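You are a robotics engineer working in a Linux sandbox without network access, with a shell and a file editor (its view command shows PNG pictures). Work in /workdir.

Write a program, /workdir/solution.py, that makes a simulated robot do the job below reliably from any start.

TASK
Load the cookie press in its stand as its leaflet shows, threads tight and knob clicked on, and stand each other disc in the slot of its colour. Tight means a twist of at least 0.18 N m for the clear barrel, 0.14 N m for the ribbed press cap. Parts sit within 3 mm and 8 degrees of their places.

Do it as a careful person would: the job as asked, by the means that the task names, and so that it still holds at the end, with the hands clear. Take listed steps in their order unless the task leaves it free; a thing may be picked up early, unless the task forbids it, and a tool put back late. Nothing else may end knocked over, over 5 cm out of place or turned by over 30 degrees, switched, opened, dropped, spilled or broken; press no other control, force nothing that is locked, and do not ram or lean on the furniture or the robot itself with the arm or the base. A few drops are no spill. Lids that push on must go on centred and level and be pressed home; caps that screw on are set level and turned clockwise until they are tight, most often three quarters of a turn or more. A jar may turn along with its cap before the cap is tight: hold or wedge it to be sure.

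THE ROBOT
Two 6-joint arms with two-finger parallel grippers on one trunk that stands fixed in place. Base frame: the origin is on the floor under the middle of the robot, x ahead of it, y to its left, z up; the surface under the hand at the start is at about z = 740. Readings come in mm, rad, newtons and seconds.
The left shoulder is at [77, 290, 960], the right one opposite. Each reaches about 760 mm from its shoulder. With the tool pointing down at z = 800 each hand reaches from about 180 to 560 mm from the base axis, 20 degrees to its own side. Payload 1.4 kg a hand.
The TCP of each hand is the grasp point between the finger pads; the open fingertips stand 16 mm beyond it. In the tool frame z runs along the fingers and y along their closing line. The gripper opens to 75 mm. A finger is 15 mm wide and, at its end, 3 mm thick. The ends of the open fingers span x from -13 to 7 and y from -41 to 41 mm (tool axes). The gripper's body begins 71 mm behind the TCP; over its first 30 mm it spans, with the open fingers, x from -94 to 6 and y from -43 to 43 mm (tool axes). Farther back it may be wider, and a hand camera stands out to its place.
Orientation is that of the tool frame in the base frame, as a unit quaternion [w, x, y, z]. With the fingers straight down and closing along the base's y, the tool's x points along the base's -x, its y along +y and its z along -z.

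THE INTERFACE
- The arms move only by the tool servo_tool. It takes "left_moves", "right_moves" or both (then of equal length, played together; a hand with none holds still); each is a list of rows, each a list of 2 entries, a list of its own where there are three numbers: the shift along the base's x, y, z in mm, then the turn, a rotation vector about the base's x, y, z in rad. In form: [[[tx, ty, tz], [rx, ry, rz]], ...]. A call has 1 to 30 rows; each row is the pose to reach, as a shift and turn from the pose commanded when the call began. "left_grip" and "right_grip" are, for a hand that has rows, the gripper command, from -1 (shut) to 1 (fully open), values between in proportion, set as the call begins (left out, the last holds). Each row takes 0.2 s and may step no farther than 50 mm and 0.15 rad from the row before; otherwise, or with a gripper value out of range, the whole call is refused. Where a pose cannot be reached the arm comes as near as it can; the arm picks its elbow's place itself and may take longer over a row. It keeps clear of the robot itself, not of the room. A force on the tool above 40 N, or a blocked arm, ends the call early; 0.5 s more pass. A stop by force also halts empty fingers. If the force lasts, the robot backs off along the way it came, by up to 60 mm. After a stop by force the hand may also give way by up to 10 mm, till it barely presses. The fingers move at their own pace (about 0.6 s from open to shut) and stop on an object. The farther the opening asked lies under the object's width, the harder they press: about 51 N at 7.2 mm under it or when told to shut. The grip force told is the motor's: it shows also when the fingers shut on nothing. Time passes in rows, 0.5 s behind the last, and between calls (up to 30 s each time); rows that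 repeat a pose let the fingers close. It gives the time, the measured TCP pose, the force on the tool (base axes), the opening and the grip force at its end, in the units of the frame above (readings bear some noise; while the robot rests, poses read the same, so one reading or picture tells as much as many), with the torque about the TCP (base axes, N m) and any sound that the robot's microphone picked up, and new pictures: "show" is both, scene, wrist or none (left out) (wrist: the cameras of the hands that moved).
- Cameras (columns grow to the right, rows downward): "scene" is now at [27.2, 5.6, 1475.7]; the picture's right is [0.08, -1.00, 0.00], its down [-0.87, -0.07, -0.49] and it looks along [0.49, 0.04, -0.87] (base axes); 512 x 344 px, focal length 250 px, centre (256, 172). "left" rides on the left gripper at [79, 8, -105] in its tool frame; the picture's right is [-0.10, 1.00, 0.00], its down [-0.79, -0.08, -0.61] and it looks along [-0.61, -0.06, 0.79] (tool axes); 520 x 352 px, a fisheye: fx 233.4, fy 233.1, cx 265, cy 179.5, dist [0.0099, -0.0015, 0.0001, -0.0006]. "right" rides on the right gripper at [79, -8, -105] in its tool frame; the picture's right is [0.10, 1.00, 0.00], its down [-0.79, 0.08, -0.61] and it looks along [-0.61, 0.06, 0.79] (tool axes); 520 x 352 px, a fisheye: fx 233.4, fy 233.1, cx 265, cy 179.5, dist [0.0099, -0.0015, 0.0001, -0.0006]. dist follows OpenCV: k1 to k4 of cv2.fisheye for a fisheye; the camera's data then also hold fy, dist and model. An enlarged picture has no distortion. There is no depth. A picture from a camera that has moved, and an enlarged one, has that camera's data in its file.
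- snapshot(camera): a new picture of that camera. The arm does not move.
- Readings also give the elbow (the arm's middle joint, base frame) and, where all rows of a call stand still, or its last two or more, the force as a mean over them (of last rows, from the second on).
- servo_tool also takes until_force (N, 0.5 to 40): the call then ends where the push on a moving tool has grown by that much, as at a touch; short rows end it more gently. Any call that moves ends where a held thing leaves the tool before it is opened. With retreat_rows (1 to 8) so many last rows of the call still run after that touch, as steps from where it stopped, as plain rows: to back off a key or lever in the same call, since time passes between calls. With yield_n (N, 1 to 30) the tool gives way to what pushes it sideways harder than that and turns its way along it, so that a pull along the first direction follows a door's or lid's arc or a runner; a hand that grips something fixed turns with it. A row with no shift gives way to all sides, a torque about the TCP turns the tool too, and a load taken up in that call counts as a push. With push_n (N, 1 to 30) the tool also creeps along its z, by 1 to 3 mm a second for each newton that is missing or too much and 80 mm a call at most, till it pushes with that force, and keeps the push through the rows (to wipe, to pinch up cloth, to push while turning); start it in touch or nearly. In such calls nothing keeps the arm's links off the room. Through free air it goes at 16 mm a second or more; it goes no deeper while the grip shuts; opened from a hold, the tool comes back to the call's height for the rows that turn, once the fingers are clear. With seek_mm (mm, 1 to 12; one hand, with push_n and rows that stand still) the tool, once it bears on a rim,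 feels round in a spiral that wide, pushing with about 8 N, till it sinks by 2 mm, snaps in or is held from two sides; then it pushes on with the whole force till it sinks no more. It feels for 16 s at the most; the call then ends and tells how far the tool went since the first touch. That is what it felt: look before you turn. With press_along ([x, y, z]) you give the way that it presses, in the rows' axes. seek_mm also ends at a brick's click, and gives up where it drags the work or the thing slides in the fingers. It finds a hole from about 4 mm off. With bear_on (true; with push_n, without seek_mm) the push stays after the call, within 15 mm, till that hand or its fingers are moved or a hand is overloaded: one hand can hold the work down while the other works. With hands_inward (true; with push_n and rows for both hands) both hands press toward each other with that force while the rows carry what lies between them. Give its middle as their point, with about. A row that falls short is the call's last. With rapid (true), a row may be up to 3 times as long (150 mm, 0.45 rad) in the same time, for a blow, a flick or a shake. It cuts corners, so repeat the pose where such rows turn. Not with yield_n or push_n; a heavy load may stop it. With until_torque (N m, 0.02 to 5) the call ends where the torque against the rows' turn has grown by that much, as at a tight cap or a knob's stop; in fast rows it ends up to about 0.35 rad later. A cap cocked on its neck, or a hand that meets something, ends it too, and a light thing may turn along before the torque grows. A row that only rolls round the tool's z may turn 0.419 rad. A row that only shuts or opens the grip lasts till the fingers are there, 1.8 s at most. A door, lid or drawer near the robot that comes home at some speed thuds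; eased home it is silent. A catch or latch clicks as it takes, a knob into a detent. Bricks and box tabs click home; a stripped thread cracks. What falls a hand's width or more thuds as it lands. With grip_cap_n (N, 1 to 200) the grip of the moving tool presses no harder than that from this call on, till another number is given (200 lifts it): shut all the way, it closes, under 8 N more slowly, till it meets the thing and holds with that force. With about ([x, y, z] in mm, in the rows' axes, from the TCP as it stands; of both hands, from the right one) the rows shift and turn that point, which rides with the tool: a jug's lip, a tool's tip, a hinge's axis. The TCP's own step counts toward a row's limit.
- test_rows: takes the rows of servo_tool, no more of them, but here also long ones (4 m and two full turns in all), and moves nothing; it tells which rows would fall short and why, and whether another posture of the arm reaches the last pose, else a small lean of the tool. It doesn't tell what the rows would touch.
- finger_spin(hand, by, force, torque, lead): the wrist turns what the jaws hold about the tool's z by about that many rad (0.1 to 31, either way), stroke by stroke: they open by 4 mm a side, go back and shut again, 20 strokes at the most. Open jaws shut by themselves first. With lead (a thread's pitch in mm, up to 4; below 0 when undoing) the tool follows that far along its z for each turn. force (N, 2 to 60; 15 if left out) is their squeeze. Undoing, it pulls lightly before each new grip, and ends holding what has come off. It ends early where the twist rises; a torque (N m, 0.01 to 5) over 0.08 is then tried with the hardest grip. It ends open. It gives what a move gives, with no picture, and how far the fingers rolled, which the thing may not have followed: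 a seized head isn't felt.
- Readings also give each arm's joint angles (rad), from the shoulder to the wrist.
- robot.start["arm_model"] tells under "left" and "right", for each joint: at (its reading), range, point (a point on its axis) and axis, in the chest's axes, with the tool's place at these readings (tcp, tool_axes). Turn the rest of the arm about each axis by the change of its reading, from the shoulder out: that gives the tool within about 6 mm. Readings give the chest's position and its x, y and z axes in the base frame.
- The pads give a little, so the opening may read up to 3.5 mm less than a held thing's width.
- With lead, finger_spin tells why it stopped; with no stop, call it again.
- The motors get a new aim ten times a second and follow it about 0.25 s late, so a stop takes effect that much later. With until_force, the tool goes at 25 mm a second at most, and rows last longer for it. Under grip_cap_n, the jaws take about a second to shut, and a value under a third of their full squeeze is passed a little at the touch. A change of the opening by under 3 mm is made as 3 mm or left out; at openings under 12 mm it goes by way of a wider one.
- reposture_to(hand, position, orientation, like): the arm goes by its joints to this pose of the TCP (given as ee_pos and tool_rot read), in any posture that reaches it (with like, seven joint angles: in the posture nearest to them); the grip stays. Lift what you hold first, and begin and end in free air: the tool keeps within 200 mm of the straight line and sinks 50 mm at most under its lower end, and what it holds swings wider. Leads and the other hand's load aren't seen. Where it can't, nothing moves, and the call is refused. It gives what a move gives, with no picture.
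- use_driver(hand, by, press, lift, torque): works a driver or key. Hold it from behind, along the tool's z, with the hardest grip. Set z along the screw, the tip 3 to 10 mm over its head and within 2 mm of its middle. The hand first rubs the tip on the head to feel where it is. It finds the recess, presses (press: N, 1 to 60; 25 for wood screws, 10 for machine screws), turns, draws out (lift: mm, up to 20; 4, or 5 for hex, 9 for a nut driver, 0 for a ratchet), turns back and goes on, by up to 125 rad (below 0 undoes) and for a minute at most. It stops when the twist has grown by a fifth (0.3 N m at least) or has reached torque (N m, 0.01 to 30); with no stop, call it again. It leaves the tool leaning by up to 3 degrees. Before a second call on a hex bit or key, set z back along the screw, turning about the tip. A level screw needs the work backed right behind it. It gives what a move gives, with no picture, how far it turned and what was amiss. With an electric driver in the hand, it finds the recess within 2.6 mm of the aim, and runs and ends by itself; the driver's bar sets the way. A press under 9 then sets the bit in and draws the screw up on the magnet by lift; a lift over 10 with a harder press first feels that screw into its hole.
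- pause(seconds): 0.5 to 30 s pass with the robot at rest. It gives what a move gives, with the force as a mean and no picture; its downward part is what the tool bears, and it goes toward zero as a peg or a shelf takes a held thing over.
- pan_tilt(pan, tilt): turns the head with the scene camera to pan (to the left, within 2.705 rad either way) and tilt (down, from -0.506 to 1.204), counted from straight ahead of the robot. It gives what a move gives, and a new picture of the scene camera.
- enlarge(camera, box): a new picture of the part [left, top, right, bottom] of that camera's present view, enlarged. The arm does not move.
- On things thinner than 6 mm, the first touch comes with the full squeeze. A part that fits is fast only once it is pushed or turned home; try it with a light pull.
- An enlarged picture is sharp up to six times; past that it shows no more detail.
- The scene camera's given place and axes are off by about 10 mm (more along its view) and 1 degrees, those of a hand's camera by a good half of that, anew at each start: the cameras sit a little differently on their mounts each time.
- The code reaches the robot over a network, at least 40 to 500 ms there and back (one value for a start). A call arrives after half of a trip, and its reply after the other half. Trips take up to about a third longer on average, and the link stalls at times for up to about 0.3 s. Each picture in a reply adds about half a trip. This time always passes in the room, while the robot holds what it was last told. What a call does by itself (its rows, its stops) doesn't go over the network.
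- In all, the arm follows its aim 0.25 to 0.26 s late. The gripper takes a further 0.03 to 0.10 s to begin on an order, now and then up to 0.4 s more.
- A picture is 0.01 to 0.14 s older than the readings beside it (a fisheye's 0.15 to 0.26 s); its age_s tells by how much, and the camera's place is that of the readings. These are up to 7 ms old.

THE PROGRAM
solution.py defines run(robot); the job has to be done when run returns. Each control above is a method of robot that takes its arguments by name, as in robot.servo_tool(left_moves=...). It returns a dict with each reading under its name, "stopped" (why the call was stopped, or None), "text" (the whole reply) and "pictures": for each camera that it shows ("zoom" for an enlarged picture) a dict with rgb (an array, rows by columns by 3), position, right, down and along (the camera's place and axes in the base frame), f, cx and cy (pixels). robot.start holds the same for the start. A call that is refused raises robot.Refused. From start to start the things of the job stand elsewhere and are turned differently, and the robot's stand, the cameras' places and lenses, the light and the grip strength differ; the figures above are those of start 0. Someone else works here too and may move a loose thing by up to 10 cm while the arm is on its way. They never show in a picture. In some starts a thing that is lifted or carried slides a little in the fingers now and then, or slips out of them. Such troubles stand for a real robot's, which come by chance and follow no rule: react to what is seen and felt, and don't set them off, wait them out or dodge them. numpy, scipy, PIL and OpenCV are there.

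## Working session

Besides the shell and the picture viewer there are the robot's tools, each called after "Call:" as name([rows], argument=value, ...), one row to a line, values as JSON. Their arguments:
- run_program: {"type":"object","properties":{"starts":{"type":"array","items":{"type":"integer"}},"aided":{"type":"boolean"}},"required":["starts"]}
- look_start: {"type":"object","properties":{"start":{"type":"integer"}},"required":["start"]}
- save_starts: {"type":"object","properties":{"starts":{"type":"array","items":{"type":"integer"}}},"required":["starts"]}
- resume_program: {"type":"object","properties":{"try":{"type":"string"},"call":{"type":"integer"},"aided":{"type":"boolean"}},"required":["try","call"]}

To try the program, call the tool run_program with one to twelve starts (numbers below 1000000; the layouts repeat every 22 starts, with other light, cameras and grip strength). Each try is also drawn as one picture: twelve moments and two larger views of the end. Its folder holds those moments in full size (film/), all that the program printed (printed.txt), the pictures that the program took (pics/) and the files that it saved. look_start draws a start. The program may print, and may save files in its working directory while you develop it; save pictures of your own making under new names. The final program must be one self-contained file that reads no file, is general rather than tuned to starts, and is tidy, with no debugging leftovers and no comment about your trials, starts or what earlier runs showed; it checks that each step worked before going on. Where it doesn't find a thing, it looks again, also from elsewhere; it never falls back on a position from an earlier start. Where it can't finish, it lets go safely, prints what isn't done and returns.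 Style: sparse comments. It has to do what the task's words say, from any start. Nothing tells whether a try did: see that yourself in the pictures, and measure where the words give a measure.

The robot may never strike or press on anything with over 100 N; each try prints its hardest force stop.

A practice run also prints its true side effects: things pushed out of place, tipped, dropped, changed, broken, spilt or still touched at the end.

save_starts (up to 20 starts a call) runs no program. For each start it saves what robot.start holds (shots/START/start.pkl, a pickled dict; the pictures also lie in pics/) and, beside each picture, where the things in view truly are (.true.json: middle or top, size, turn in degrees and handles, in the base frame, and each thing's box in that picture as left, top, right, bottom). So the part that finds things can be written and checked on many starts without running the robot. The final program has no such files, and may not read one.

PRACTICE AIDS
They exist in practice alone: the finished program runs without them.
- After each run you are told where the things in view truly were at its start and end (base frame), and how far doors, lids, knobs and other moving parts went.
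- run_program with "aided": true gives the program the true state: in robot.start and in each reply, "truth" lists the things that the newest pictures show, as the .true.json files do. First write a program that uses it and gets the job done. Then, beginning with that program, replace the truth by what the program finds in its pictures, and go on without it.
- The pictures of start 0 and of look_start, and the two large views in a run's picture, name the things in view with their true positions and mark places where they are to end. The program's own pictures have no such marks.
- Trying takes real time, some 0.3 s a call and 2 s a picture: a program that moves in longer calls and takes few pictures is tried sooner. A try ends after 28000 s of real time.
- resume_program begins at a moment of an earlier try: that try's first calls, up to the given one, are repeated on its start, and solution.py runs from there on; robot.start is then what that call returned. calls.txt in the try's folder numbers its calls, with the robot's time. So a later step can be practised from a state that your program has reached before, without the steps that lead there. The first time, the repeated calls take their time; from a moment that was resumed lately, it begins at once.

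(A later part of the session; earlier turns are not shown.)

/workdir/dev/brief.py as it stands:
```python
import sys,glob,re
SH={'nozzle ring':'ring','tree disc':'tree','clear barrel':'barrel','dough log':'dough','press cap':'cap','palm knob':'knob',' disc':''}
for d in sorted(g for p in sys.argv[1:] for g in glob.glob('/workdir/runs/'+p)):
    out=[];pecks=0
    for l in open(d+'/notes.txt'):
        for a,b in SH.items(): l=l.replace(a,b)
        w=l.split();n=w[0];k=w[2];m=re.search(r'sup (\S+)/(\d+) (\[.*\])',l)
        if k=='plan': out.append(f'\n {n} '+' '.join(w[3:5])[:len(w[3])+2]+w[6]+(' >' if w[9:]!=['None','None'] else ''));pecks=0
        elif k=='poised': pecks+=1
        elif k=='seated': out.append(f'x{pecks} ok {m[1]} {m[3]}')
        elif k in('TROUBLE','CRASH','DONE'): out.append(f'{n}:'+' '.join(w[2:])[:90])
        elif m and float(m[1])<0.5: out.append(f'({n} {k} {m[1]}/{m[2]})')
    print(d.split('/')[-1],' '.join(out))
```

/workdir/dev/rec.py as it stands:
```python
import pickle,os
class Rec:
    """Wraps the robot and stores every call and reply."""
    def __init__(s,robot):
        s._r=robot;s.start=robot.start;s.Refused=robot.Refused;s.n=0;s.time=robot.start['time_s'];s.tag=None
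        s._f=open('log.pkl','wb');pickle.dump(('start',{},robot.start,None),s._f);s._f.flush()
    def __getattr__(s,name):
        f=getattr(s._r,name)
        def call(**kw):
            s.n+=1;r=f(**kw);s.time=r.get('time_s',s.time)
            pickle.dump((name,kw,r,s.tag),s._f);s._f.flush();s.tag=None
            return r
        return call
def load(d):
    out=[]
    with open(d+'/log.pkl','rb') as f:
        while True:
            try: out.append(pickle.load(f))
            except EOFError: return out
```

Call:
run_program(starts=[122,123,124,125,126,127,128,129,130,131,132,133], aided=true)

```text
start 122: the program ran to its end; ended at 698 s after 377 calls; force stops 0; side effects: none; picture: runs/042_start122/film.png
truly, at the start (base frame, mm): slate press stand middle [343.0, -40.0, 755.0], turned 97.0 degrees; nozzle ring middle [536.0, 163.0, 750.0], turned -5.0 degrees; tree disc middle [367.0, 222.0, 759.0], turned -109.0 degrees; chilled dough log middle [428.0, -226.0, 765.0], turned 101.0 degrees; press piston middle [587.0, -268.0, 779.0], turned -39.0 degrees; star disc middle [490.0, 11.0, 769.0], turned 11.0 degrees; heart disc middle [476.0, 82.0, 769.0], turned 11.0 degrees; fish disc middle [497.0, -24.0, 769.0], turned 11.0 degrees; shell disc middle [483.0, 47.0, 769.0], turned 11.0 degrees; clear barrel middle [604.0, 39.0, 764.0], turned 169.0 degrees; ribbed press cap middle [465.0, -147.0, 748.0], turned 63.0 degrees; black palm knob middle [305.0, -257.0, 754.0], turned -166.0 degrees; disc rest middle [367.0, 222.0, 749.0], turned 71.0 degrees; white disc holder middle [487.0, 29.0, 749.0], turned -79.0 degrees; dough coaster middle [375.0, -385.0, 742.0], turned 90.0 degrees; purple lead middle [365.0, 370.0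, 742.0]
truly, at the end (base frame, mm): slate press stand middle [343.0, -40.0, 755.0], turned 97.0 degrees; nozzle ring middle [354.0, -125.0, 772.0], turned -24.0 degrees; tree disc middle [354.0, -125.0, 770.0], turned -147.0 degrees; chilled dough log middle [353.0, -125.0, 797.0], turned 122.0 degrees; star disc middle [341.0, -36.0, 772.0], turned 7.0 degrees; heart disc middle [339.0, 0.0, 772.0], turned -173.0 degrees; fish disc middle [335.0, 34.0, 772.0], turned -173.0 degrees; shell disc middle [328.0, 69.0, 772.0], turned -173.0 degrees; clear barrel middle [354.0, -125.0, 819.0], turned -5.0 degrees; ribbed press cap middle [354.0, -125.0, 864.0], turned 80.0 degrees; black palm knob middle [354.0, -125.0, 902.0], turned -145.0 degrees; blue lead middle [365.0, 486.0, 742.0]; purple lead middle [365.0, 370.0, 742.0]; dough coaster middle [375.0, -385.0, 742.0], turned 90.0 degrees; blue round plug middle [463.0, 460.0, 746.0], turned -90.0 degrees; blue flat plug middle [462.0, 512.0, 745.0], turned -90.0 degrees

start 123: the program ran to its end; ended at 653 s after 373 calls; force stops 0; side effects: none; picture: runs/042_start123/film.png
truly, at the start (base frame, mm): slate press stand middle [421.0, -9.0, 755.0], turned -83.0 degrees; nozzle ring middle [285.0, 311.0, 750.0], turned -60.0 degrees; tree disc middle [274.0, 199.0, 759.0], turned -59.0 degrees; chilled dough log middle [466.0, -194.0, 765.0], turned -77.0 degrees; press piston middle [610.0, -347.0, 779.0], turned -67.0 degrees; star disc middle [548.0, -115.0, 769.0], turned 1.0 degrees; heart disc middle [546.0, -43.0, 769.0], turned 1.0 degrees; fish disc middle [549.0, -151.0, 769.0], turned 1.0 degrees; shell disc middle [547.0, -79.0, 769.0], turned 1.0 degrees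; clear barrel middle [438.0, 252.0, 764.0], turned -16.0 degrees; ribbed press cap middle [267.0, -108.0, 748.0], turned 33.0 degrees; black palm knob middle [291.0, -193.0, 754.0], turned -16.0 degrees; disc rest middle [274.0, 199.0, 749.0], turned 121.0 degrees; dough coaster middle [325.0, -335.0, 742.0], turned 90.0 degrees; purple round plug middle [413.0, 394.0, 746.0], turned -90.0 degrees; purple lead middle [315.0, 420.0, 742.0]
truly, at the end (base frame, mm): slate press stand middle [422.0, -9.0, 755.0], turned -83.0 degrees; nozzle ring middle [411.0, 75.0, 772.0], turned -144.0 degrees; tree disc middle [411.0, 76.0, 770.0], turned -54.0 degrees; chilled dough log middle [412.0, 75.0, 797.0], turned -68.0 degrees; press piston middle [412.0, 75.0, 861.0], turned -17.0 degrees; star disc middle [423.0, -14.0, 772.0], turned 7.0 degrees; heart disc middle [427.0, -48.0, 772.0], turned -173.0 degrees; fish disc middle [430.0, -84.0, 772.0], turned -173.0 degrees; shell disc middle [435.0, -118.0, 772.0], turned -173.0 degrees; clear barrel middle [411.0, 75.0, 819.0], turned 154.0 degrees; ribbed press cap middle [411.0, 75.0, 864.0], turned 52.0 degrees; black palm knob middle [412.0, 75.0, 902.0], turned 5.0 degrees; purple lead middle [315.0, 420.0, 742.0]; blue lead middle [315.0, 536.0, 742.0]; dough coaster middle [325.0, -335.0, 742.0], turned 90.0 degrees; blue round plug middle [413.0, 510.0, 746.0], turned -90.0 degrees

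start 124: the program ran to its end; ended at 630 s after 384 calls; force stops 0; side effects: none; picture: runs/042_start124/film.png
truly, at the start (base frame, mm): slate press stand middle [359.0, -54.0, 755.0], turned 92.0 degrees; nozzle ring middle [647.0, 366.0, 750.0], turned 73.0 degrees; tree disc middle [389.0, 336.0, 759.0], turned -98.0 degrees; chilled dough log middle [525.0, 4.0, 765.0], turned -116.0 degrees; press piston middle [574.0, -219.0, 779.0], turned -151.0 degrees; star disc middle [518.0, 123.0, 769.0], turned -29.0 degrees; heart disc middle [553.0, 186.0, 769.0], turned -29.0 degrees; fish disc middle [501.0, 92.0, 769.0], turned -29.0 degrees; shell disc middle [536.0, 155.0, 769.0], turned -29.0 degrees; clear barrel middle [395.0, 177.0, 764.0], turned 119.0 degrees; ribbed press cap middle [608.0, -9.0, 748.0], turned -177.0 degrees; black palm knob middle [707.0, -280.0, 754.0], turned -87.0 degrees; purple lead middle [415.0, 470.0, 742.0]; blue lead middle [415.0, 586.0, 742.0]; disc rest middle [389.0, 336.0, 749.0], turned 82.0 degrees; purple flat plug middle [512.0, 496.0, 745.0], turned -90.0 degrees
truly, at the end (base frame, mm): slate press stand middle [359.0, -54.0, 755.0], turned 92.0 degrees; nozzle ring middle [362.0, -139.0, 772.0], turned -29.0 degrees; tree disc middle [362.0, -138.0, 770.0], turned -174.0 degrees; chilled dough log middle [362.0, -138.0, 797.0], turned -129.0 degrees; press piston middle [362.0, -138.0, 861.0], turned -135.0 degrees; star disc middle [359.0, -49.0, 772.0], turned 2.0 degrees; heart disc middle [356.0, -14.0, 772.0], turned -178.0 degrees; fish disc middle [355.0, 21.0, 772.0], turned -178.0 degrees; shell disc middle [354.0, 56.0, 772.0], turned -178.0 degrees; clear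 barrel middle [362.0, -139.0, 819.0], turned 170.0 degrees; ribbed press cap middle [362.0, -139.0, 864.0], turned -177.0 degrees; black palm knob middle [362.0, -138.0, 902.0], turned -55.0 degrees; purple lead middle [415.0, 470.0, 742.0]; disc rest middle [389.0, 336.0, 749.0], turned 82.0 degrees; blue lead middle [415.0, 586.0, 742.0]; dough coaster middle [425.0, -285.0, 742.0], turned 90.0 degrees

start 125: the program ran to its end; ended at 734 s after 427 calls; force stops 0; side effects: none; picture: runs/042_start125/film.png
truly, at the start (base frame, mm): slate press stand middle [405.0, 15.0, 755.0], turned -90.0 degrees; nozzle ring middle [522.0, 163.0, 750.0], turned 11.0 degrees; tree disc middle [444.0, 370.0, 759.0], turned -91.0 degrees; chilled dough log middle [457.0, -205.0, 765.0], turned -154.0 degrees; press piston middle [349.0, -212.0, 779.0], turned -101.0 degrees; star disc middle [505.0, 5.0, 769.0], turned -4.0 degrees; heart disc middle [510.0, 77.0, 769.0], turned -4.0 degrees; fish disc middle [503.0, -31.0, 769.0], turned -4.0 degrees; clear barrel middle [390.0, 223.0, 764.0], turned 174.0 degrees; ribbed press cap middle [285.0, 96.0, 748.0], turned 103.0 degrees; black palm knob middle [608.0, -249.0, 754.0], turned -66.0 degrees; dough coaster middle [325.0, -285.0, 742.0], turned 90.0 degrees; disc rest middle [444.0, 370.0, 749.0], turned 89.0 degrees; white disc holder middle [507.0, 23.0, 749.0], turned -94.0 degrees; purple round plug middle [413.0, 444.0, 746.0], turned -90.0 degrees; purple lead middle [315.0, 470.0, 742.0]
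truly, at the end (base frame, mm): slate press stand middle [405.0, 15.0, 755.0], turned -90.0 degrees; nozzle ring middle [405.0, 100.0, 772.0], turned 28.0 degrees; tree disc middle [405.0, 100.0, 770.0], turned -49.0 degrees; chilled dough log middle [406.0, 99.0, 797.0], turned -143.0 degrees; press piston middle [406.0, 100.0, 861.0], turned -75.0 degrees; star disc middle [404.0, 10.0, 772.0], turned -1.0 degrees; heart disc middle [404.0, -25.0, 772.0], turned -180.0 degrees; fish disc middle [404.0, -60.0, 772.0], turned -180.0 degrees; shell disc middle [405.0, -95.0, 772.0], turned -180.0 degrees; clear barrel middle [405.0, 100.0, 819.0], turned -53.0 degrees; ribbed press cap middle [405.0, 100.0, 864.0], turned 141.0 degrees; black palm knob middle [406.0, 100.0, 902.0], turned -22.0 degrees; purple lead middle [315.0, 470.0, 742.0]; blue lead middle [314.0, 586.0, 742.0]; dough coaster middle [325.0, -285.0, 742.0], turned 90.0 degrees; purple round plug middle [413.0, 444.0, 746.0], turned -90.0 degrees

start 126: the program ran to its end; ended at 605 s after 336 calls; force stops 0; side effects: none; picture: runs/042_start126/film.png
truly, at the start (base frame, mm): slate press stand middle [418.0, -34.0, 755.0], turned -83.0 degrees; nozzle ring middle [572.0, 207.0, 750.0], turned 158.0 degrees; tree disc middle [325.0, 281.0, 759.0], turned -97.0 degrees; chilled dough log middle [300.0, -304.0, 765.0], turned -165.0 degrees; press piston middle [583.0, -154.0, 779.0], turned -134.0 degrees; star disc middle [581.0, -35.0, 769.0], turned 32.0 degrees; heart disc middle [543.0, 25.0, 769.0], turned 32.0 degrees; fish disc middle [601.0, -66.0, 769.0], turned 32.0 degrees; shell disc middle [562.0, -5.0, 769.0], turned 32.0 degrees; clear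 barrel middle [470.0, 287.0, 764.0], turned 121.0 degrees; ribbed press cap middle [572.0, -293.0, 748.0], turned 49.0 degrees; black palm knob middle [453.0, -354.0, 754.0], turned 3.0 degrees; disc rest middle [325.0, 281.0, 749.0], turned 83.0 degrees; dough coaster middle [375.0, -335.0, 742.0], turned 90.0 degrees; purple round plug middle [463.0, 394.0, 746.0], turned -90.0 degrees; purple lead middle [365.0, 420.0, 742.0]
truly, at the end (base frame, mm): slate press stand middle [418.0, -34.0, 755.0], turned -83.0 degrees; nozzle ring middle [408.0, 50.0, 772.0], turned 95.0 degrees; tree disc middle [409.0, 50.0, 770.0], turned -135.0 degrees; chilled dough log middle [408.0, 50.0, 797.0], turned -145.0 degrees; press piston middle [408.0, 50.0, 861.0], turned -98.0 degrees; star disc middle [419.0, -39.0, 772.0], turned -172.0 degrees; heart disc middle [424.0, -74.0, 772.0], turned -173.0 degrees; fish disc middle [428.0, -109.0, 772.0], turned -173.0 degrees; shell disc middle [430.0, -144.0, 772.0], turned -173.0 degrees; clear barrel middle [408.0, 50.0, 819.0], turned -158.0 degrees; ribbed press cap middle [408.0, 50.0, 864.0], turned 98.0 degrees; black palm knob middle [408.0, 50.0, 902.0], turned 54.0 degrees; purple lead middle [365.0, 420.0, 742.0]; blue lead middle [365.0, 536.0, 742.0]; disc rest middle [325.0, 281.0, 749.0], turned 83.0 degrees; dough coaster middle [375.0, -335.0, 742.0], turned 90.0 degrees

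start 127: the program ran to its end; ended at 695 s after 405 calls; force stops 0; side effects: none; picture: runs/042_start127/film.png
truly, at the start (base frame, mm): slate press stand middle [414.0, -34.0, 755.0], turned -80.0 degrees; nozzle ring middle [281.0, 72.0, 750.0], turned -170.0 degrees; tree disc middle [392.0, 339.0, 759.0], turned -75.0 degrees; chilled dough log middle [222.0, -254.0, 765.0], turned 179.0 degrees; press piston middle [294.0, -198.0, 779.0], turned -171.0 degrees; star disc middle [542.0, 52.0, 769.0], turned 0.0 degrees; heart disc middle [542.0, 124.0, 769.0], turned 0.0 degrees; fish disc middle [542.0, 16.0, 769.0], turned 0.0 degrees; shell disc middle [542.0, 88.0, 769.0], turned 0.0 degrees; clear barrel middle [294.0, 237.0, 764.0], turned -11.0 degrees; ribbed press cap middle [450.0, -246.0, 748.0], turned -145.0 degrees; black palm knob middle [297.0, -63.0, 754.0], turned 95.0 degrees; dough coaster middle [325.0, -285.0, 742.0], turned 90.0 degrees; disc rest middle [392.0, 339.0, 749.0], turned 105.0 degrees; white disc holder middle [542.0, 70.0, 749.0], turned -90.0 degrees; purple round plug middle [413.0, 444.0, 746.0], turned -90.0 degrees
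truly, at the end (base frame, mm): slate press stand middle [414.0, -34.0, 755.0], turned -80.0 degrees; nozzle ring middle [398.0, 50.0, 772.0], turned -141.0 degrees; tree disc middle [398.0, 50.0, 770.0], turned -96.0 degrees; chilled dough log middle [399.0, 49.0, 797.0], turned -9.0 degrees; press piston middle [398.0, 50.0, 861.0], turned -175.0 degrees; heart disc middle [420.0, -74.0, 772.0], turned 11.0 degrees; fish disc middle [428.0, -108.0, 772.0], turned -169.0 degrees; shell disc middle [433.0, -143.0, 772.0], turned 10.0 degrees; clear barrel middle [398.0, 50.0, 819.0], turned 113.0 degrees; ribbed press cap middle [398.0, 50.0, 864.0], turned -121.0 degrees; black palm knob middle [398.0, 50.0, 902.0], turned 121.0 degrees; purple lead middle [315.0, 470.0, 742.0]; blue lead middle [314.0, 586.0, 742.0]; dough coaster middle [325.0, -285.0, 742.0], turned 90.0 degrees; purple round plug middle [413.0, 444.0, 746.0], turned -90.0 degrees; purple flat plug middle [412.0, 496.0, 745.0], turned -90.0 degrees

start 128: the program ran to its end; ended at 694 s after 414 calls; force stops 0; side effects: none; picture: runs/042_start128/film.png
truly, at the start (base frame, mm): slate press stand middle [427.0, -10.0, 755.0], turned -89.0 degrees; nozzle ring middle [315.0, 97.0, 750.0], turned 78.0 degrees; tree disc middle [331.0, 281.0, 759.0], turned -100.0 degrees; chilled dough log middle [318.0, -231.0, 765.0], turned 155.0 degrees; press piston middle [599.0, -262.0, 779.0], turned 99.0 degrees; star disc middle [581.0, -55.0, 769.0], turned 21.0 degrees; fish disc middle [594.0, -89.0, 769.0], turned 21.0 degrees; shell disc middle [568.0, -21.0, 769.0], turned 21.0 degrees; clear barrel middle [516.0, 272.0, 764.0], turned 15.0 degrees; ribbed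 press cap middle [570.0, -184.0, 748.0], turned 168.0 degrees; black palm knob middle [424.0, -240.0, 754.0], turned -55.0 degrees; disc rest middle [331.0, 281.0, 749.0], turned 80.0 degrees; dough coaster middle [375.0, -335.0, 742.0], turned 90.0 degrees; purple round plug middle [463.0, 394.0, 746.0], turned -90.0 degrees; purple lead middle [365.0, 420.0, 742.0]; white disc holder middle [574.0, -38.0, 749.0], turned -69.0 degrees
truly, at the end (base frame, mm): slate press stand middle [428.0, -10.0, 755.0], turned -89.0 degrees; nozzle ring middle [426.0, 75.0, 772.0], turned 30.0 degrees; tree disc middle [425.0, 75.0, 770.0], turned -134.0 degrees; chilled dough log middle [427.0, 74.0, 797.0], turned 125.0 degrees; press piston middle [427.0, 75.0, 861.0], turned 145.0 degrees; star disc middle [428.0, -15.0, 772.0], turned -178.0 degrees; heart disc middle [427.0, -50.0, 772.0], turned -179.0 degrees; fish disc middle [428.0, -85.0, 772.0], turned -179.0 degrees; shell disc middle [428.0, -120.0, 772.0], turned -179.0 degrees; clear barrel middle [426.0, 75.0, 819.0], turned 153.0 degrees; ribbed press cap middle [426.0, 75.0, 864.0], turned -163.0 degrees; black palm knob middle [427.0, 75.0, 902.0], turned -25.0 degrees; purple lead middle [365.0, 420.0, 742.0]; blue lead middle [365.0, 536.0, 742.0]; dough coaster middle [375.0, -335.0, 742.0], turned 90.0 degrees; disc rest middle [331.0, 281.0, 749.0], turned 80.0 degrees

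start 129: the program ran to its end; ended at 762 s after 397 calls; force stops 0; side effects: none; picture: runs/042_start129/film.png
truly, at the start (base frame, mm): slate press stand middle [453.0, -152.0, 755.0], turned -100.0 degrees; nozzle ring middle [592.0, 27.0, 750.0], turned -130.0 degrees; tree disc middle [331.0, 100.0, 759.0], turned -83.0 degrees; chilled dough log middle [317.0, -215.0, 765.0], turned 68.0 degrees; press piston middle [548.0, -342.0, 779.0], turned 2.0 degrees; star disc middle [601.0, -148.0, 769.0], turned 10.0 degrees; heart disc middle [589.0, -77.0, 769.0], turned 10.0 degrees; fish disc middle [607.0, -183.0, 769.0], turned 10.0 degrees; shell disc middle [595.0, -112.0, 769.0], turned 10.0 degrees; clear barrel middle [569.0, 155.0, 764.0], turned 88.0 degrees; ribbed press cap middle [530.0, -430.0, 748.0], turned 138.0 degrees; black palm knob middle [331.0, -279.0, 754.0], turned -82.0 degrees; disc rest middle [331.0, 100.0, 749.0], turned 97.0 degrees; dough coaster middle [375.0, -435.0, 742.0], turned 90.0 degrees; white disc holder middle [598.0, -130.0, 749.0], turned -80.0 degrees; purple lead middle [365.0, 320.0, 742.0]
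truly, at the end (base frame, mm): slate press stand middle [453.0, -151.0, 755.0], turned -100.0 degrees; nozzle ring middle [468.0, -68.0, 772.0], turned -162.0 degrees; tree disc middle [467.0, -68.0, 770.0], turned -124.0 degrees; chilled dough log middle [467.0, -68.0, 797.0], turned 88.0 degrees; press piston middle [469.0, -68.0, 861.0], turned 36.0 degrees; star disc middle [451.0, -157.0, 772.0], turned -10.0 degrees; heart disc middle [447.0, -191.0, 772.0], turned 170.0 degrees; fish disc middle [441.0, -225.0, 772.0], turned 170.0 degrees; shell disc middle [435.0, -260.0, 772.0], turned 170.0 degrees; clear barrel middle [468.0, -68.0, 819.0], turned 53.0 degrees; ribbed press cap middle [468.0, -68.0, 864.0], turned -174.0 degrees; black palm knob middle [469.0, -68.0, 902.0], turned -46.0 degrees; blue lead middle [365.0, 436.0, 742.0]; dough coaster middle [375.0, -435.0, 742.0], turned 90.0 degrees; purple lead middle [365.0, 320.0, 742.0]; blue flat plug middle [462.0, 462.0, 745.0], turned -90.0 degrees

start 130: the program ran to its end; ended at 666 s after 400 calls; force stops 0; side effects: none; picture: runs/042_start130/film.png
truly, at the start (base frame, mm): slate press stand middle [459.0, -78.0, 755.0], turned 97.0 degrees; nozzle ring middle [317.0, 167.0, 750.0], turned -30.0 degrees; tree disc middle [363.0, 307.0, 759.0], turned -107.0 degrees; chilled dough log middle [417.0, -264.0, 768.0], turned 163.0 degrees; press piston middle [330.0, -202.0, 779.0], turned -141.0 degrees; star disc middle [590.0, -55.0, 769.0], turned 6.0 degrees; heart disc middle [583.0, 17.0, 769.0], turned 6.0 degrees; fish disc middle [593.0, -91.0, 769.0], turned 6.0 degrees; shell disc middle [586.0, -19.0, 769.0], turned 6.0 degrees; clear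 barrel middle [577.0, 228.0, 764.0], turned -100.0 degrees; ribbed press cap middle [339.0, -21.0, 748.0], turned 173.0 degrees; black palm knob middle [467.0, -328.0, 754.0], turned -175.0 degrees; dough coaster middle [389.0, -296.0, 742.0], turned 87.0 degrees; disc rest middle [363.0, 307.0, 749.0], turned 73.0 degrees; white disc holder middle [588.0, -37.0, 749.0], turned -84.0 degrees; purple round plug middle [463.0, 394.0, 746.0], turned -90.0 degrees
truly, at the end (base frame, mm): slate press stand middle [459.0, -78.0, 755.0], turned 97.0 degrees; nozzle ring middle [469.0, -162.0, 772.0], turned -85.0 degrees; chilled dough log middle [469.0, -162.0, 797.0], turned 179.0 degrees; press piston middle [469.0, -162.0, 861.0], turned -134.0 degrees; star disc middle [459.0, -72.0, 772.0], turned -173.0 degrees; heart disc middle [455.0, -38.0, 772.0], turned -173.0 degrees; fish disc middle [451.0, -3.0, 772.0], turned -173.0 degrees; shell disc middle [445.0, 31.0, 772.0], turned -173.0 degrees; clear barrel middle [469.0, -162.0, 819.0], turned 84.0 degrees; ribbed press cap middle [469.0, -162.0, 864.0], turned 148.0 degrees; black palm knob middle [469.0, -162.0, 902.0], turned -153.0 degrees; purple lead middle [365.0, 420.0, 742.0]; blue lead middle [365.0, 536.0, 742.0]; disc rest middle [363.0, 307.0, 749.0], turned 73.0 degrees; dough coaster middle [389.0, -296.0, 742.0], turned 87.0 degrees; purple flat plug middle [462.0, 446.0, 745.0], turned -90.0 degrees

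start 131: the program ran to its end; ended at 729 s after 386 calls; force stops 0; side effects: none; picture: runs/042_start131/film.png
truly, at the start (base frame, mm): slate press stand middle [366.0, -15.0, 755.0], turned -89.0 degrees; nozzle ring middle [222.0, 37.0, 750.0], turned -113.0 degrees; tree disc middle [236.0, 294.0, 759.0], turned -99.0 degrees; chilled dough log middle [302.0, -203.0, 765.0], turned 3.0 degrees; press piston middle [329.0, 192.0, 779.0], turned 167.0 degrees; star disc middle [481.0, -113.0, 769.0], turned 7.0 degrees; heart disc middle [473.0, -41.0, 769.0], turned 7.0 degrees; fish disc middle [485.0, -149.0, 769.0], turned 7.0 degrees; shell disc middle [477.0, -77.0, 769.0], turned 7.0 degrees; clear barrel middle [461.0, 222.0, 764.0], turned -108.0 degrees; ribbed press cap middle [215.0, -195.0, 748.0], turned -140.0 degrees; black palm knob middle [251.0, -88.0, 754.0], turned 65.0 degrees; disc rest middle [236.0, 294.0, 749.0], turned 81.0 degrees; dough coaster middle [275.0, -335.0, 742.0], turned 90.0 degrees; white disc holder middle [479.0, -95.0, 749.0], turned -83.0 degrees; purple round plug middle [363.0, 394.0, 746.0], turned -90.0 degrees
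truly, at the end (base frame, mm): slate press stand middle [366.0, -15.0, 755.0], turned -90.0 degrees; nozzle ring middle [365.0, 70.0, 772.0], turned 149.0 degrees; tree disc middle [366.0, 70.0, 770.0], turned -83.0 degrees; chilled dough log middle [366.0, 71.0, 797.0], turned 36.0 degrees; press piston middle [366.0, 70.0, 861.0], turned 152.0 degrees; star disc middle [365.0, -20.0, 772.0], turned 0.0 degrees; heart disc middle [365.0, -54.0, 772.0], turned -180.0 degrees; fish disc middle [366.0, -90.0, 772.0], turned -180.0 degrees; shell disc middle [368.0, -125.0, 772.0], turned -179.0 degrees; clear barrel middle [365.0, 70.0, 819.0], turned 138.0 degrees; ribbed press cap middle [365.0, 70.0, 864.0], turned -118.0 degrees; black palm knob middle [366.0, 70.0, 902.0], turned 82.0 degrees; purple lead middle [265.0, 420.0, 742.0]; blue lead middle [265.0, 536.0, 742.0]; disc rest middle [236.0, 294.0, 749.0], turned 81.0 degrees; dough coaster middle [275.0, -335.0, 742.0], turned 90.0 degrees

start 132: the program ran to its end; ended at 828 s after 471 calls; force stops 0; side effects: none; picture: runs/042_start132/film.png
truly, at the start (base frame, mm): slate press stand middle [440.0, -141.0, 755.0], turned -94.0 degrees; nozzle ring middle [344.0, 68.0, 750.0], turned 84.0 degrees; tree disc middle [421.0, 259.0, 759.0], turned -122.0 degrees; chilled dough log middle [583.0, -228.0, 765.0], turned 139.0 degrees; press piston middle [328.0, -225.0, 779.0], turned -128.0 degrees; star disc middle [569.0, -21.0, 769.0], turned 16.0 degrees; heart disc middle [549.0, 49.0, 769.0], turned 16.0 degrees; fish disc middle [578.0, -55.0, 769.0], turned 16.0 degrees; shell disc middle [559.0, 14.0, 769.0], turned 16.0 degrees; clear barrel middle [548.0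, 233.0, 764.0], turned 40.0 degrees; ribbed press cap middle [307.0, -130.0, 748.0], turned 177.0 degrees; black palm knob middle [541.0, -138.0, 754.0], turned 88.0 degrees; disc rest middle [421.0, 259.0, 749.0], turned 58.0 degrees; dough coaster middle [375.0, -335.0, 742.0], turned 90.0 degrees; white disc holder middle [564.0, -3.0, 749.0], turned -74.0 degrees; purple lead middle [365.0, 420.0, 742.0]
truly, at the end (base frame, mm): slate press stand middle [440.0, -141.0, 755.0], turned -94.0 degrees; nozzle ring middle [446.0, -56.0, 772.0], turned 85.0 degrees; chilled dough log middle [446.0, -56.0, 797.0], turned 154.0 degrees; press piston middle [446.0, -56.0, 861.0], turned -117.0 degrees; star disc middle [440.0, -146.0, 772.0], turned 177.0 degrees; heart disc middle [436.0, -180.0, 772.0], turned -5.0 degrees; fish disc middle [434.0, -215.0, 772.0], turned 176.0 degrees; shell disc middle [433.0, -250.0, 772.0], turned 176.0 degrees; clear barrel middle [446.0, -56.0, 819.0], turned 72.0 degrees; ribbed press cap middle [446.0, -56.0, 864.0], turned 158.0 degrees; black palm knob middle [446.0, -56.0, 902.0], turned 99.0 degrees; purple lead middle [365.0, 420.0, 742.0]; blue lead middle [364.0, 536.0, 742.0]; dough coaster middle [375.0, -335.0, 742.0], turned 90.0 degrees; purple flat plug middle [462.0, 446.0, 745.0], turned -90.0 degrees; blue round plug middle [463.0, 510.0, 746.0], turned -90.0 degrees

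start 133: the program ran to its end; ended at 1016 s after 588 calls; force stops 0; side effects: none; picture: runs/042_start133/film.png
truly, at the start (base frame, mm): slate press stand middle [618.0, 102.0, 755.0], turned -101.0 degrees; nozzle ring middle [450.0, -41.0, 750.0], turned -143.0 degrees; tree disc middle [493.0, 98.0, 759.0], turned -77.0 degrees; chilled dough log middle [440.0, -289.0, 765.0], turned -23.0 degrees; press piston middle [525.0, -321.0, 779.0], turned -174.0 degrees; star disc middle [561.0, -223.0, 769.0], turned -3.0 degrees; fish disc middle [559.0, -259.0, 769.0], turned -3.0 degrees; shell disc middle [563.0, -187.0, 769.0], turned -3.0 degrees; clear barrel middle [392.0, 191.0, 764.0], turned -120.0 degrees; ribbed press cap middle [708.0, -199.0, 748.0], turned 1.0 degrees; black palm knob middle [567.0, -389.0, 754.0], turned -61.0 degrees; disc rest middle [493.0, 98.0, 749.0], turned 103.0 degrees; dough coaster middle [475.0, -435.0, 742.0], turned 90.0 degrees; purple lead middle [465.0, 320.0, 742.0]; purple round plug middle [563.0, 294.0, 746.0], turned -90.0 degrees; purple flat plug middle [562.0, 346.0, 745.0], turned -90.0 degrees
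truly, at the end (base frame, mm): slate press stand middle [618.0, 102.0, 755.0], turned -101.0 degrees; nozzle ring middle [634.0, 186.0, 772.0], turned -102.0 degrees; tree disc middle [635.0, 186.0, 770.0], turned -90.0 degrees; chilled dough log middle [634.0, 185.0, 797.0], turned 41.0 degrees; press piston middle [635.0, 186.0, 861.0], turned -111.0 degrees; star disc middle [616.0, 97.0, 772.0], turned -11.0 degrees; heart disc middle [612.0, 63.0, 772.0], turned -11.0 degrees; fish disc middle [605.0, 28.0, 772.0], turned -11.0 degrees; shell disc middle [596.0, -6.0, 772.0], turned -11.0 degrees; clear barrel middle [634.0, 186.0, 819.0], turned 156.0 degrees; ribbed press cap middle [634.0, 186.0, 864.0], turned 18.0 degrees; black palm knob middle [635.0, 186.0, 902.0], turned 18.0 degrees; blue lead middle [465.0, 436.0, 742.0]
```

```bash
cd /workdir && . dev/env; python3 dev/brief.py '042_*' | awk '/^042/ || /TROUBLE|CRASH|\(|x[3-9]/' | cut -c1-220; tail -qn1 runs/042_*/notes.txt
```

```text
042_start122 
 174 piston r24 x3 ok 0.68 [0.8 0.7 -0.6|0.1 -0.0 0.0] 
042_start123 
 88 barrel l62 > (99 held 0.41/62) 
042_start124 
 166 piston r24 x3 ok 0.72 [0.5 0.0 -0.1|0.0 -0.0 0.0] 
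042_start125 
042_start126 
 82 barrel l8 (84 barrel 0.47/89) x1 ok 0.64 [0.4 0.3 -0.9|-0.3 -0.2 0.0] 
 132 dough r24 (144 stand 0.49/161) x1 ok 0.45 [-1.1 -0.4 0.5|-0.5 0.1 0.0] 
042_start127 
 115 barrel l62 > (125 held 0.48/72) 
042_start128 
 18 ring l0 (21 ring 0.02/4) 21:TROUBLE the ring is not where it was 
 262 knob r32 x4 ok 0.78 [-0.5 -1.2 0.9|0.1 0.1 0.0] 
042_start129 
 103 barrel r-46 > (106 barrel 0.00/0) 106:TROUBLE the barrel is not where it was 
 151 barrel r16 (160 held 0.47/82) x1 ok 0.52 [-0.2 1.0 -1.1|0.8 -0.1 0.0] 
042_start130 
 124 barrel r8 (127 barrel 0.41/78) x1 ok 0.59 [0.1 1.3 -1.2|0.4 -0.2 0.0] 
042_start131 
 74 barrel l62 > (83 held 0.46/71) 
042_start132 
 146 barrel l62 > (155 held 0.41/61) 
 405 shell l-52 (419 stand 0.11/8) (419 stand 0.16/11) 419:TROUBLE the stand is not where it was 
 425 shell l-52 426:TROUBLE stopped in row 17 (left hand): the held thing left the tool; the commanded pose is 
 436 shell r44 (441 shell 0.48/14) x1 ok 0.89 [0.5 0.1 -1.1|-0.6 0.0 -0.2] 471:DONE
042_start133 
 97 ring l32 > 104:TROUBLE the ring does not go in 
377   698 DONE
373   653 DONE
384   630 DONE
427   734 DONE
336   605 DONE
405   695 DONE
414   694 DONE
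397   762 DONE
400   666 DONE
386   729 DONE
471   827 DONE
588  1016 DONE
```

```bash
cd /workdir && . dev/env; awk '$1>=380 && $1<=472' runs/042_start132/notes.txt | cut -c1-190; echo; awk '$1>=18 && $1<=150' runs/042_start133/notes.txt | grep -v " stand sup\|held" | cut -c1-150 | head -60
```

```text
381   658 stand sup 0.57/53 [0.4 -0.9 2.1|-0.2 -0.1 0.0]
381   658 stand sup 0.58/54 [0.3 -0.8 2.2|-0.2 -0.2 0.0]
381   658 seated heart disc sup 0.65/20 [0.1 0.6 -1.3|-0.1 0.0 -1.4]
381   658 == save heart disc
381   658 == save fish disc
381   658 plan fish disc right faces 0 0.01 0.01 None None
384   671 stand sup 0.55/47 [-1.0 -2.7 -0.9|-0.2 0.1 0.1]
384   671 stand sup 0.54/46 [-1.0 -2.7 -0.8|-0.2 0.1 0.1]
387   675 at grasp [0.9 0.5 0.3|0.2 -0.6 -0.0]
388   678 gripped 2.40 17.80 [0.2 0.4 -0.7|0.2 -0.5 -0.0]
391   681 stand sup 0.69/75 [-1.0 0.4 -0.1|-0.0 0.2 0.1]
393   683 stand sup 0.76/82 [1.0 0.1 -0.3|-0.0 -0.0 -0.1]
398   688 poised [1.3 0.2 4.0|0.2 -0.9 -0.2]
399   690 dipped [-3.8 -0.6 -8.7|-0.1 1.0 -0.2] [-5.1, -1.1, 1.5]
400   692 down [-0.1 -0.2 -0.7|-0.2 0.0 -0.1] [2.4, 0.3, 2.9] []
401   693 pressed [-0.4 0.2 -0.9|0.0 0.1 0.1] [-3.4, -0.6, 3.9] []
405   696 stand sup 0.73/78 [-0.7 -0.6 0.6|-0.1 0.2 0.1]
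405   696 seated fish disc sup 0.69/37 [-0.7 0.2 -0.9|-0.3 0.0 0.2]
405   696 == save fish disc
405   696 == save shell disc
405   696 plan shell disc left side -52 4.37 10.25 None None
408   709 holder sup 0.67/69 [1.9 -2.4 -0.8|-0.1 -0.2 -0.2]
408   709 hue [2.1, 0.2]
415   718 at grasp [-2.2 1.1 3.0|0.9 1.8 -0.6]
416   720 gripped 46.40 11.20 [-2.9 1.4 2.4|1.0 2.0 -0.6]
419   728 slid 0 48 54
419   728 held shell disc sup 0.70/54 [0.1 -1.0 -0.5|-0.8 0.1 0.4]
419   728 stand sup 0.11/8 [-0.4 0.5 -0.5|0.1 0.0 -0.0]
419   728 stand sup 0.16/11 [4.0 -1.8 1.0|-0.2 -0.3 0.3]
419   728 TROUBLE the stand is not where it was
425   740 survey {'shell disc': False}
425   740 == save shell disc
425   740 plan shell disc left side -52 4.37 10.20 None None
426   748 TROUBLE stopped in row 17 (left hand): the held thing left the tool; the commanded pose is now the measured one
434   758 survey {'shell disc': [609, 66, 742, 0]}
434   758 == save shell disc
436   765 leaning 0.83 0.79 3
436   765 shell disc sup 0.83/68 [-0.1 6.9 -1.8|0.3 0.0 -0.3]
436   765 plan shell disc right above 44 10.49 3.59 None None
439   780 leaning 0.67 0.67 1
439   780 shell disc sup 0.67/28 [-0.5 -4.3 1.2|-0.0 0.0 -0.1]
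441   782 shell disc sup 0.48/14 [1.0 0.8 1.4|0.1 -0.2 0.0]
448   791 touched [1.4, 1.3, 4.6] [-4.1, -0.7, 3.0]
451   793 shell disc sup 0.78/18 [-0.7 -0.6 -0.8|-0.1 0.2 0.0]
455   798 touched [0.4, 0.3, 0.8] [-14.1, -9.0, 2.4]
455   798 at grasp [0.3 0.2 0.8|0.4 -0.3 0.0]
456   801 gripped 46.80 12.10 [1.1 0.3 1.3|0.3 -0.4 -0.1]
459   809 held shell disc sup 1.00/64 [-0.1 -0.1 -0.2|0.2 -0.0 -0.2]
459   809 stand sup 0.58/44 [-2.3 -2.2 -3.1|-0.3 0.1 0.2]
459   809 stand sup 0.68/52 [-2.2 -2.2 -4.1|-0.4 0.3 -0.0]
461   812 held shell disc sup 0.97/62 [-0.0 -0.1 -0.0|-0.2 0.0 0.1]
461   812 stand sup 0.70/49 [0.1 0.3 -0.9|-0.1 0.0 0.0]
463   815 poised [4.3 -1.7 9.1|-0.6 -1.8 0.4]
464   817 dipped [-3.5 1.1 -8.3|0.4 0.8 0.4] [-3.3, 0.7, 1.5]
465   818 down [-2.1 0.8 2.1|0.3 0.9 -0.1] [-3.2, 1.4, 2.9] []
466   820 pressed [-1.6 0.2 0.9|-0.0 0.6 -0.0] [-1.6, -0.5, 5.4] []
470   824 stand sup 0.75/57 [0.3 -0.2 -0.0|-0.0 -0.1 0.0]
470   824 seated shell disc sup 0.89/50 [0.5 0.1 -1.1|-0.6 0.0 -0.2]
470   824 == save shell disc
471   827 DONE

 18    34 == save nozzle ring
 18    34 plan nozzle ring left above 32 0.65 1.44 None None
 21    48 nozzle ring sup 0.91/141 [1.3 -1.5 1.1|-0.6 -0.0 -0.7]
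 24    53 at grasp [0.2 0.8 -0.2|0.2 0.2 0.0]
 25    55 gripped 55.90 26.30 [0.2 0.7 -0.7|0.2 0.2 0.0]
 31    63 poised [1.2 -0.1 3.0|-0.0 -0.5 -0.2]
 32    65 dipped [0.8 0.2 -1.4|0.1 -0.4 -0.2] [-0.4, 1.3, 3.2]
 37    71 poised [0.8 -0.1 4.4|-0.3 -0.5 0.0]
 38    73 dipped [-1.3 0.4 -0.6|-0.3 0.2 -0.0] [-1.8, -1.5, 3.6]
 44    80 poised [2.4 -0.4 3.3|-0.2 -0.8 0.1]
 45    82 dipped [1.0 -0.0 -2.0|-0.0 -0.3 0.1] [-2.3, 1.1, 4.9]
 54    92 poised [-0.8 1.5 1.1|-0.3 0.0 -0.0]
 55    94 dipped [-1.2 1.5 -0.3|-0.3 0.2 -0.0] [-0.3, 0.5, 3.8]
 59    99 poised [0.7 -1.5 6.3|0.1 -0.5 0.0]
 60   101 dipped [0.1 -1.4 -1.1|0.2 -0.2 0.0] [-0.3, 0.7, 4.3]
 64   106 poised [3.5 1.5 9.9|-0.2 -1.1 0.2]
 65   108 dipped [0.0 2.5 -0.8|-0.1 -0.2 0.2] [-2.4, -0.5, 4.4]
 69   113 poised [0.7 1.0 6.0|0.1 -0.3 0.1]
 70   115 dipped [-1.4 1.1 -0.9|0.3 0.4 0.1] [-2.3, 1.3, 4.5]
 77   124 poised [-1.3 -1.0 1.3|-0.0 0.2 -0.3]
 78   126 dipped [-1.3 -0.8 -0.7|0.1 0.2 -0.2] [-7.5, 1.2, 2.9]
 84   132 poised [0.9 -2.6 2.4|0.1 -0.7 -0.2]
 85   134 dipped [0.0 -2.4 -0.5|0.2 -0.3 -0.2] [-1.5, 0.3, 4.4]
 94   145 poised [1.6 -1.6 0.9|-0.2 -0.7 0.2]
 95   146 dipped [1.1 -1.0 -1.8|-0.1 -0.4 0.1] [-5.0, 1.1, 4.1]
 97   150 plan nozzle ring left above 32 0.65 0.66 None [[0.0, 420.0], [0.0, 0.0], [1.0, 740.0]]
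101   157 set down [1.8 -1.8 1.0|-0.3 -0.4 0.0]
104   160 TROUBLE the nozzle ring does not go in
109   168 survey {'nozzle ring': [419, -1, 750, 0], 'tree disc': [498, 98, 760, 0], 'clear barrel': [395, 192, 764, 90], 'dough log': [446, -294, 765,
109   168 == save nozzle ring
109   168 plan nozzle ring left above 32 0.67 1.43 None None
111   177 nozzle ring sup 0.88/138 [2.9 -1.3 0.7|-0.3 -0.0 -0.4]
116   184 at grasp [-0.6 0.4 -0.7|0.3 -0.1 -0.3]
117   186 gripped 55.90 25.40 [-1.1 0.5 -0.9|0.3 0.0 -0.4]
126   198 poised [-0.2 0.2 0.9|-0.0 -0.2 -0.1]
127   200 dipped [-0.9 0.4 -1.3|0.0 0.1 -0.1] [-8.2, 2.2, 2.4]
133   207 poised [1.9 -0.1 6.5|-0.2 -0.9 -0.1]
134   209 dipped [1.2 0.6 -2.4|0.0 -0.4 0.1] [-3.3, 0.4, 3.4]
135   210 down [1.2 -0.2 5.3|-0.2 -0.4 0.1] [-4.8, 0.4, 4.6] []
136   211 pressed [-0.8 0.4 1.7|-0.1 -0.0 -0.0] [-1.2, -0.8, 3.9] []
140   215 seated nozzle ring sup 0.97/114 [0.8 -0.0 -0.5|0.0 -0.1 0.1]
140   215 == save nozzle ring
140   215 == save tree disc
140   215 plan tree disc left above 38 1.06 1.49 None None
142   219 tree disc sup 0.85/66 [1.5 0.4 -0.4|-0.0 0.1 0.0]
145   222 tree disc sup 0.95/70 [0.1 -0.3 0.5|-0.1 -0.1 -0.0]
148   226 at grasp [0.2 -0.9 1.4|-0.2 0.0 -0.0]
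149   229 gripped 46.20 13.50 [0.8 -1.1 1.6|-0.2 -0.1 -0.0]
```

```bash
cd /workdir && . dev/env; cat dev/tr.py | head -30; awk '$1>=26 && $1<=140' runs/042_start133/notes.txt | grep "stand sup\|held\|dipped" | cut -c1-100 | head -50; python3 - <<'E'
from rec import load
l=load('/workdir/runs/042_start133')
for k in range(26,141):
    r=l[k][2]
    if r.get('pictures'): print(k,[(x['centre'],x['yaw'],x['tilt']) for x in r.get('truth',[]) if x['name'] in('nozzle ring','slate press stand')])
E
```

```text
import sys,numpy as np
from rec import load
log=load('/workdir/runs/'+sys.argv[1]);a,b=int(sys.argv[2]),int(sys.argv[3]);side=sys.argv[4]
for i in range(a,min(b+1,len(log))):
    k,kw,r,t=log[i]
    tr=[x for x in r.get('truth') or [] if any(n in x['name'] for n in sys.argv[5:])]
    print(i,k[:5],r.get(side+'_ee_pos',''),r.get(side+'_width',''),r.get(side+'_force',''),' '.join('%s%s t%s'%(x['name'][:5],[int(c) for c in x['centre']],x.get('tilt')) for x in tr),(r.get('stopped') or '')[:30])
 28    59 held nozzle ring sup 0.91/114 [0.2 -0.1 0.4|-0.0 0.1 -0.0]
 28    59 stand sup 1.00/90 [-1.5 -0.1 -1.5|0.2 0.2 -0.1]
 30    62 held nozzle ring sup 0.88/110 [0.1 -0.0 -0.0|-0.0 0.0 -0.0]
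 30    62 stand sup 0.92/58 [-0.1 -0.3 -0.2|0.0 0.0 -0.0]
 32    65 dipped [0.8 0.2 -1.4|0.1 -0.4 -0.2] [-0.4, 1.3, 3.2]
 35    68 held nozzle ring sup 0.87/109 [-0.0 0.0 0.0|-0.0 0.0 -0.0]
 35    68 stand sup 0.94/64 [0.2 1.1 -0.3|-0.0 0.0 0.1]
 38    73 dipped [-1.3 0.4 -0.6|-0.3 0.2 -0.0] [-1.8, -1.5, 3.6]
 41    76 held nozzle ring sup 0.90/113 [-0.0 -0.0 -0.0|0.0 0.0 0.0]
 41    76 stand sup 0.92/60 [0.2 0.6 -0.3|0.0 0.0 0.0]
 45    82 dipped [1.0 -0.0 -2.0|-0.0 -0.3 0.1] [-2.3, 1.1, 4.9]
 48    85 held nozzle ring sup 0.93/116 [0.1 0.0 0.0|0.0 -0.1 -0.0]
 48    85 stand sup 0.96/69 [-0.4 0.1 -0.2|0.0 0.1 -0.0]
 55    94 dipped [-1.2 1.5 -0.3|-0.3 0.2 -0.0] [-0.3, 0.5, 3.8]
 58    97 held nozzle ring sup 0.90/112 [-0.0 -0.0 -0.0|0.0 0.1 0.0]
 58    97 stand sup 0.93/62 [-0.1 0.2 -0.1|0.0 0.0 -0.0]
 60   101 dipped [0.1 -1.4 -1.1|0.2 -0.2 0.0] [-0.3, 0.7, 4.3]
 63   104 held nozzle ring sup 0.91/114 [0.0 0.0 0.1|-0.0 -0.0 -0.0]
 63   104 stand sup 0.95/70 [-0.1 0.8 -0.2|0.0 0.1 0.1]
 65   108 dipped [0.0 2.5 -0.8|-0.1 -0.2 0.2] [-2.4, -0.5, 4.4]
 68   111 held nozzle ring sup 0.91/114 [-0.0 0.0 -0.0|0.1 0.2 0.0]
 68   111 stand sup 0.94/63 [-0.1 -0.5 0.0|-0.0 -0.0 -0.0]
 70   115 dipped [-1.4 1.1 -0.9|0.3 0.4 0.1] [-2.3, 1.3, 4.5]
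 73   118 held nozzle ring sup 0.90/112 [-0.0 0.0 0.1|0.0 0.1 -0.0]
 73   118 stand sup 0.94/65 [-0.1 0.5 -0.3|0.1 0.0 -0.0]
 78   126 dipped [-1.3 -0.8 -0.7|0.1 0.2 -0.2] [-7.5, 1.2, 2.9]
 81   128 held nozzle ring sup 0.91/114 [-0.0 -0.0 -0.0|0.0 0.1 -0.0]
 81   128 stand sup 0.95/71 [-0.5 0.0 -0.3|0.0 0.1 -0.0]
 85   134 dipped [0.0 -2.4 -0.5|0.2 -0.3 -0.2] [-1.5, 0.3, 4.4]
 88   137 held nozzle ring sup 0.91/114 [-0.0 0.0 0.0|-0.0 0.0 0.0]
 88   137 stand sup 0.96/67 [0.0 -0.1 -0.0|-0.0 0.0 0.1]
 95   146 dipped [1.1 -1.0 -1.8|-0.1 -0.4 0.1] [-5.0, 1.1, 4.1]
 99   153 held nozzle ring sup 0.97/121 [-0.1 0.0 0.0|0.0 -0.0 -0.0]
120   190 held nozzle ring sup 0.93/115 [0.2 -0.2 0.8|-0.4 0.1 0.1]
120   190 stand sup 0.99/90 [-0.9 0.2 -0.6|0.1 0.1 -0.1]
122   192 held nozzle ring sup 0.83/103 [0.1 -0.1 -0.0|-0.1 -0.0 0.0]
122   192 stand sup 0.84/54 [-0.4 0.8 0.2|-0.0 0.1 0.0]
127   200 dipped [-0.9 0.4 -1.3|0.0 0.1 -0.1] [-8.2, 2.2, 2.4]
130   202 held nozzle ring sup 0.87/108 [-0.0 0.0 0.1|0.0 -0.0 0.0]
130   202 stand sup 0.94/63 [0.8 0.8 0.4|0.1 -0.1 0.1]
134   209 dipped [1.2 0.6 -2.4|0.0 -0.4 0.1] [-3.3, 0.4, 3.4]
140   215 stand sup 0.91/41 [-0.2 -0.3 0.1|-0.1 0.0 -0.1]
28 [([618.0, 102.0, 755.0], -101.0, 0), ([635.0, 187.0, 808.0], -101.0, 0)]
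30 [([618.0, 102.0, 755.0], -101.0, 0), ([633.0, 188.0, 786.0], -101.0, 0)]
35 [([618.0, 102.0, 755.0], -101.0, 0), ([635.0, 184.0, 787.0], -101.0, 1)]
41 [([618.0, 102.0, 755.0], -101.0, 0), ([635.0, 186.0, 787.0], -101.0, 0)]
48 [([618.0, 102.0, 755.0], -101.0, 0), ([637.0, 185.0, 790.0], -101.0, 1)]
58 [([618.0, 102.0, 755.0], -101.0, 0), ([635.0, 186.0, 787.0], -101.0, 1)]
63 [([618.0, 102.0, 755.0], -101.0, 0), ([638.0, 185.0, 792.0], -101.0, 1)]
68 [([618.0, 102.0, 755.0], -101.0, 0), ([635.0, 187.0, 789.0], -101.0, 1)]
73 [([618.0, 102.0, 755.0], -101.0, 0), ([635.0, 185.0, 788.0], -101.0, 1)]
81 [([618.0, 102.0, 755.0], -101.0, 0), ([639.0, 185.0, 792.0], -101.0, 1)]
88 [([618.0, 102.0, 755.0], -101.0, 0), ([637.0, 187.0, 791.0], -101.0, 1)]
99 [([618.0, 102.0, 755.0], -101.0, 0), ([413.0, 3.0, 774.0], -120.0, 0)]
107 [([618.0, 102.0, 755.0], -101.0, 0), ([415.0, 1.0, 750.0], -120.0, 0)]
108 [([618.0, 102.0, 755.0], -101.0, 0), ([415.0, 1.0, 750.0], -120.0, 0)]
109 [([618.0, 102.0, 755.0], -101.0, 0), ([415.0, 1.0, 750.0], -120.0, 0)]
111 [([618.0, 102.0, 755.0], -101.0, 0), ([415.0, 1.0, 750.0], -120.0, 0)]
120 [([618.0, 102.0, 755.0], -101.0, 0), ([634.0, 188.0, 808.0], -101.0, 1)]
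122 [([618.0, 102.0, 755.0], -101.0, 0), ([634.0, 187.0, 786.0], -101.0, 0)]
130 [([618.0, 102.0, 755.0], -101.0, 0), ([635.0, 185.0, 788.0], -101.0, 1)]
140 [([618.0, 102.0, 755.0], -101.0, 0), ([634.0, 186.0, 772.0], -101.0, 0)]
```

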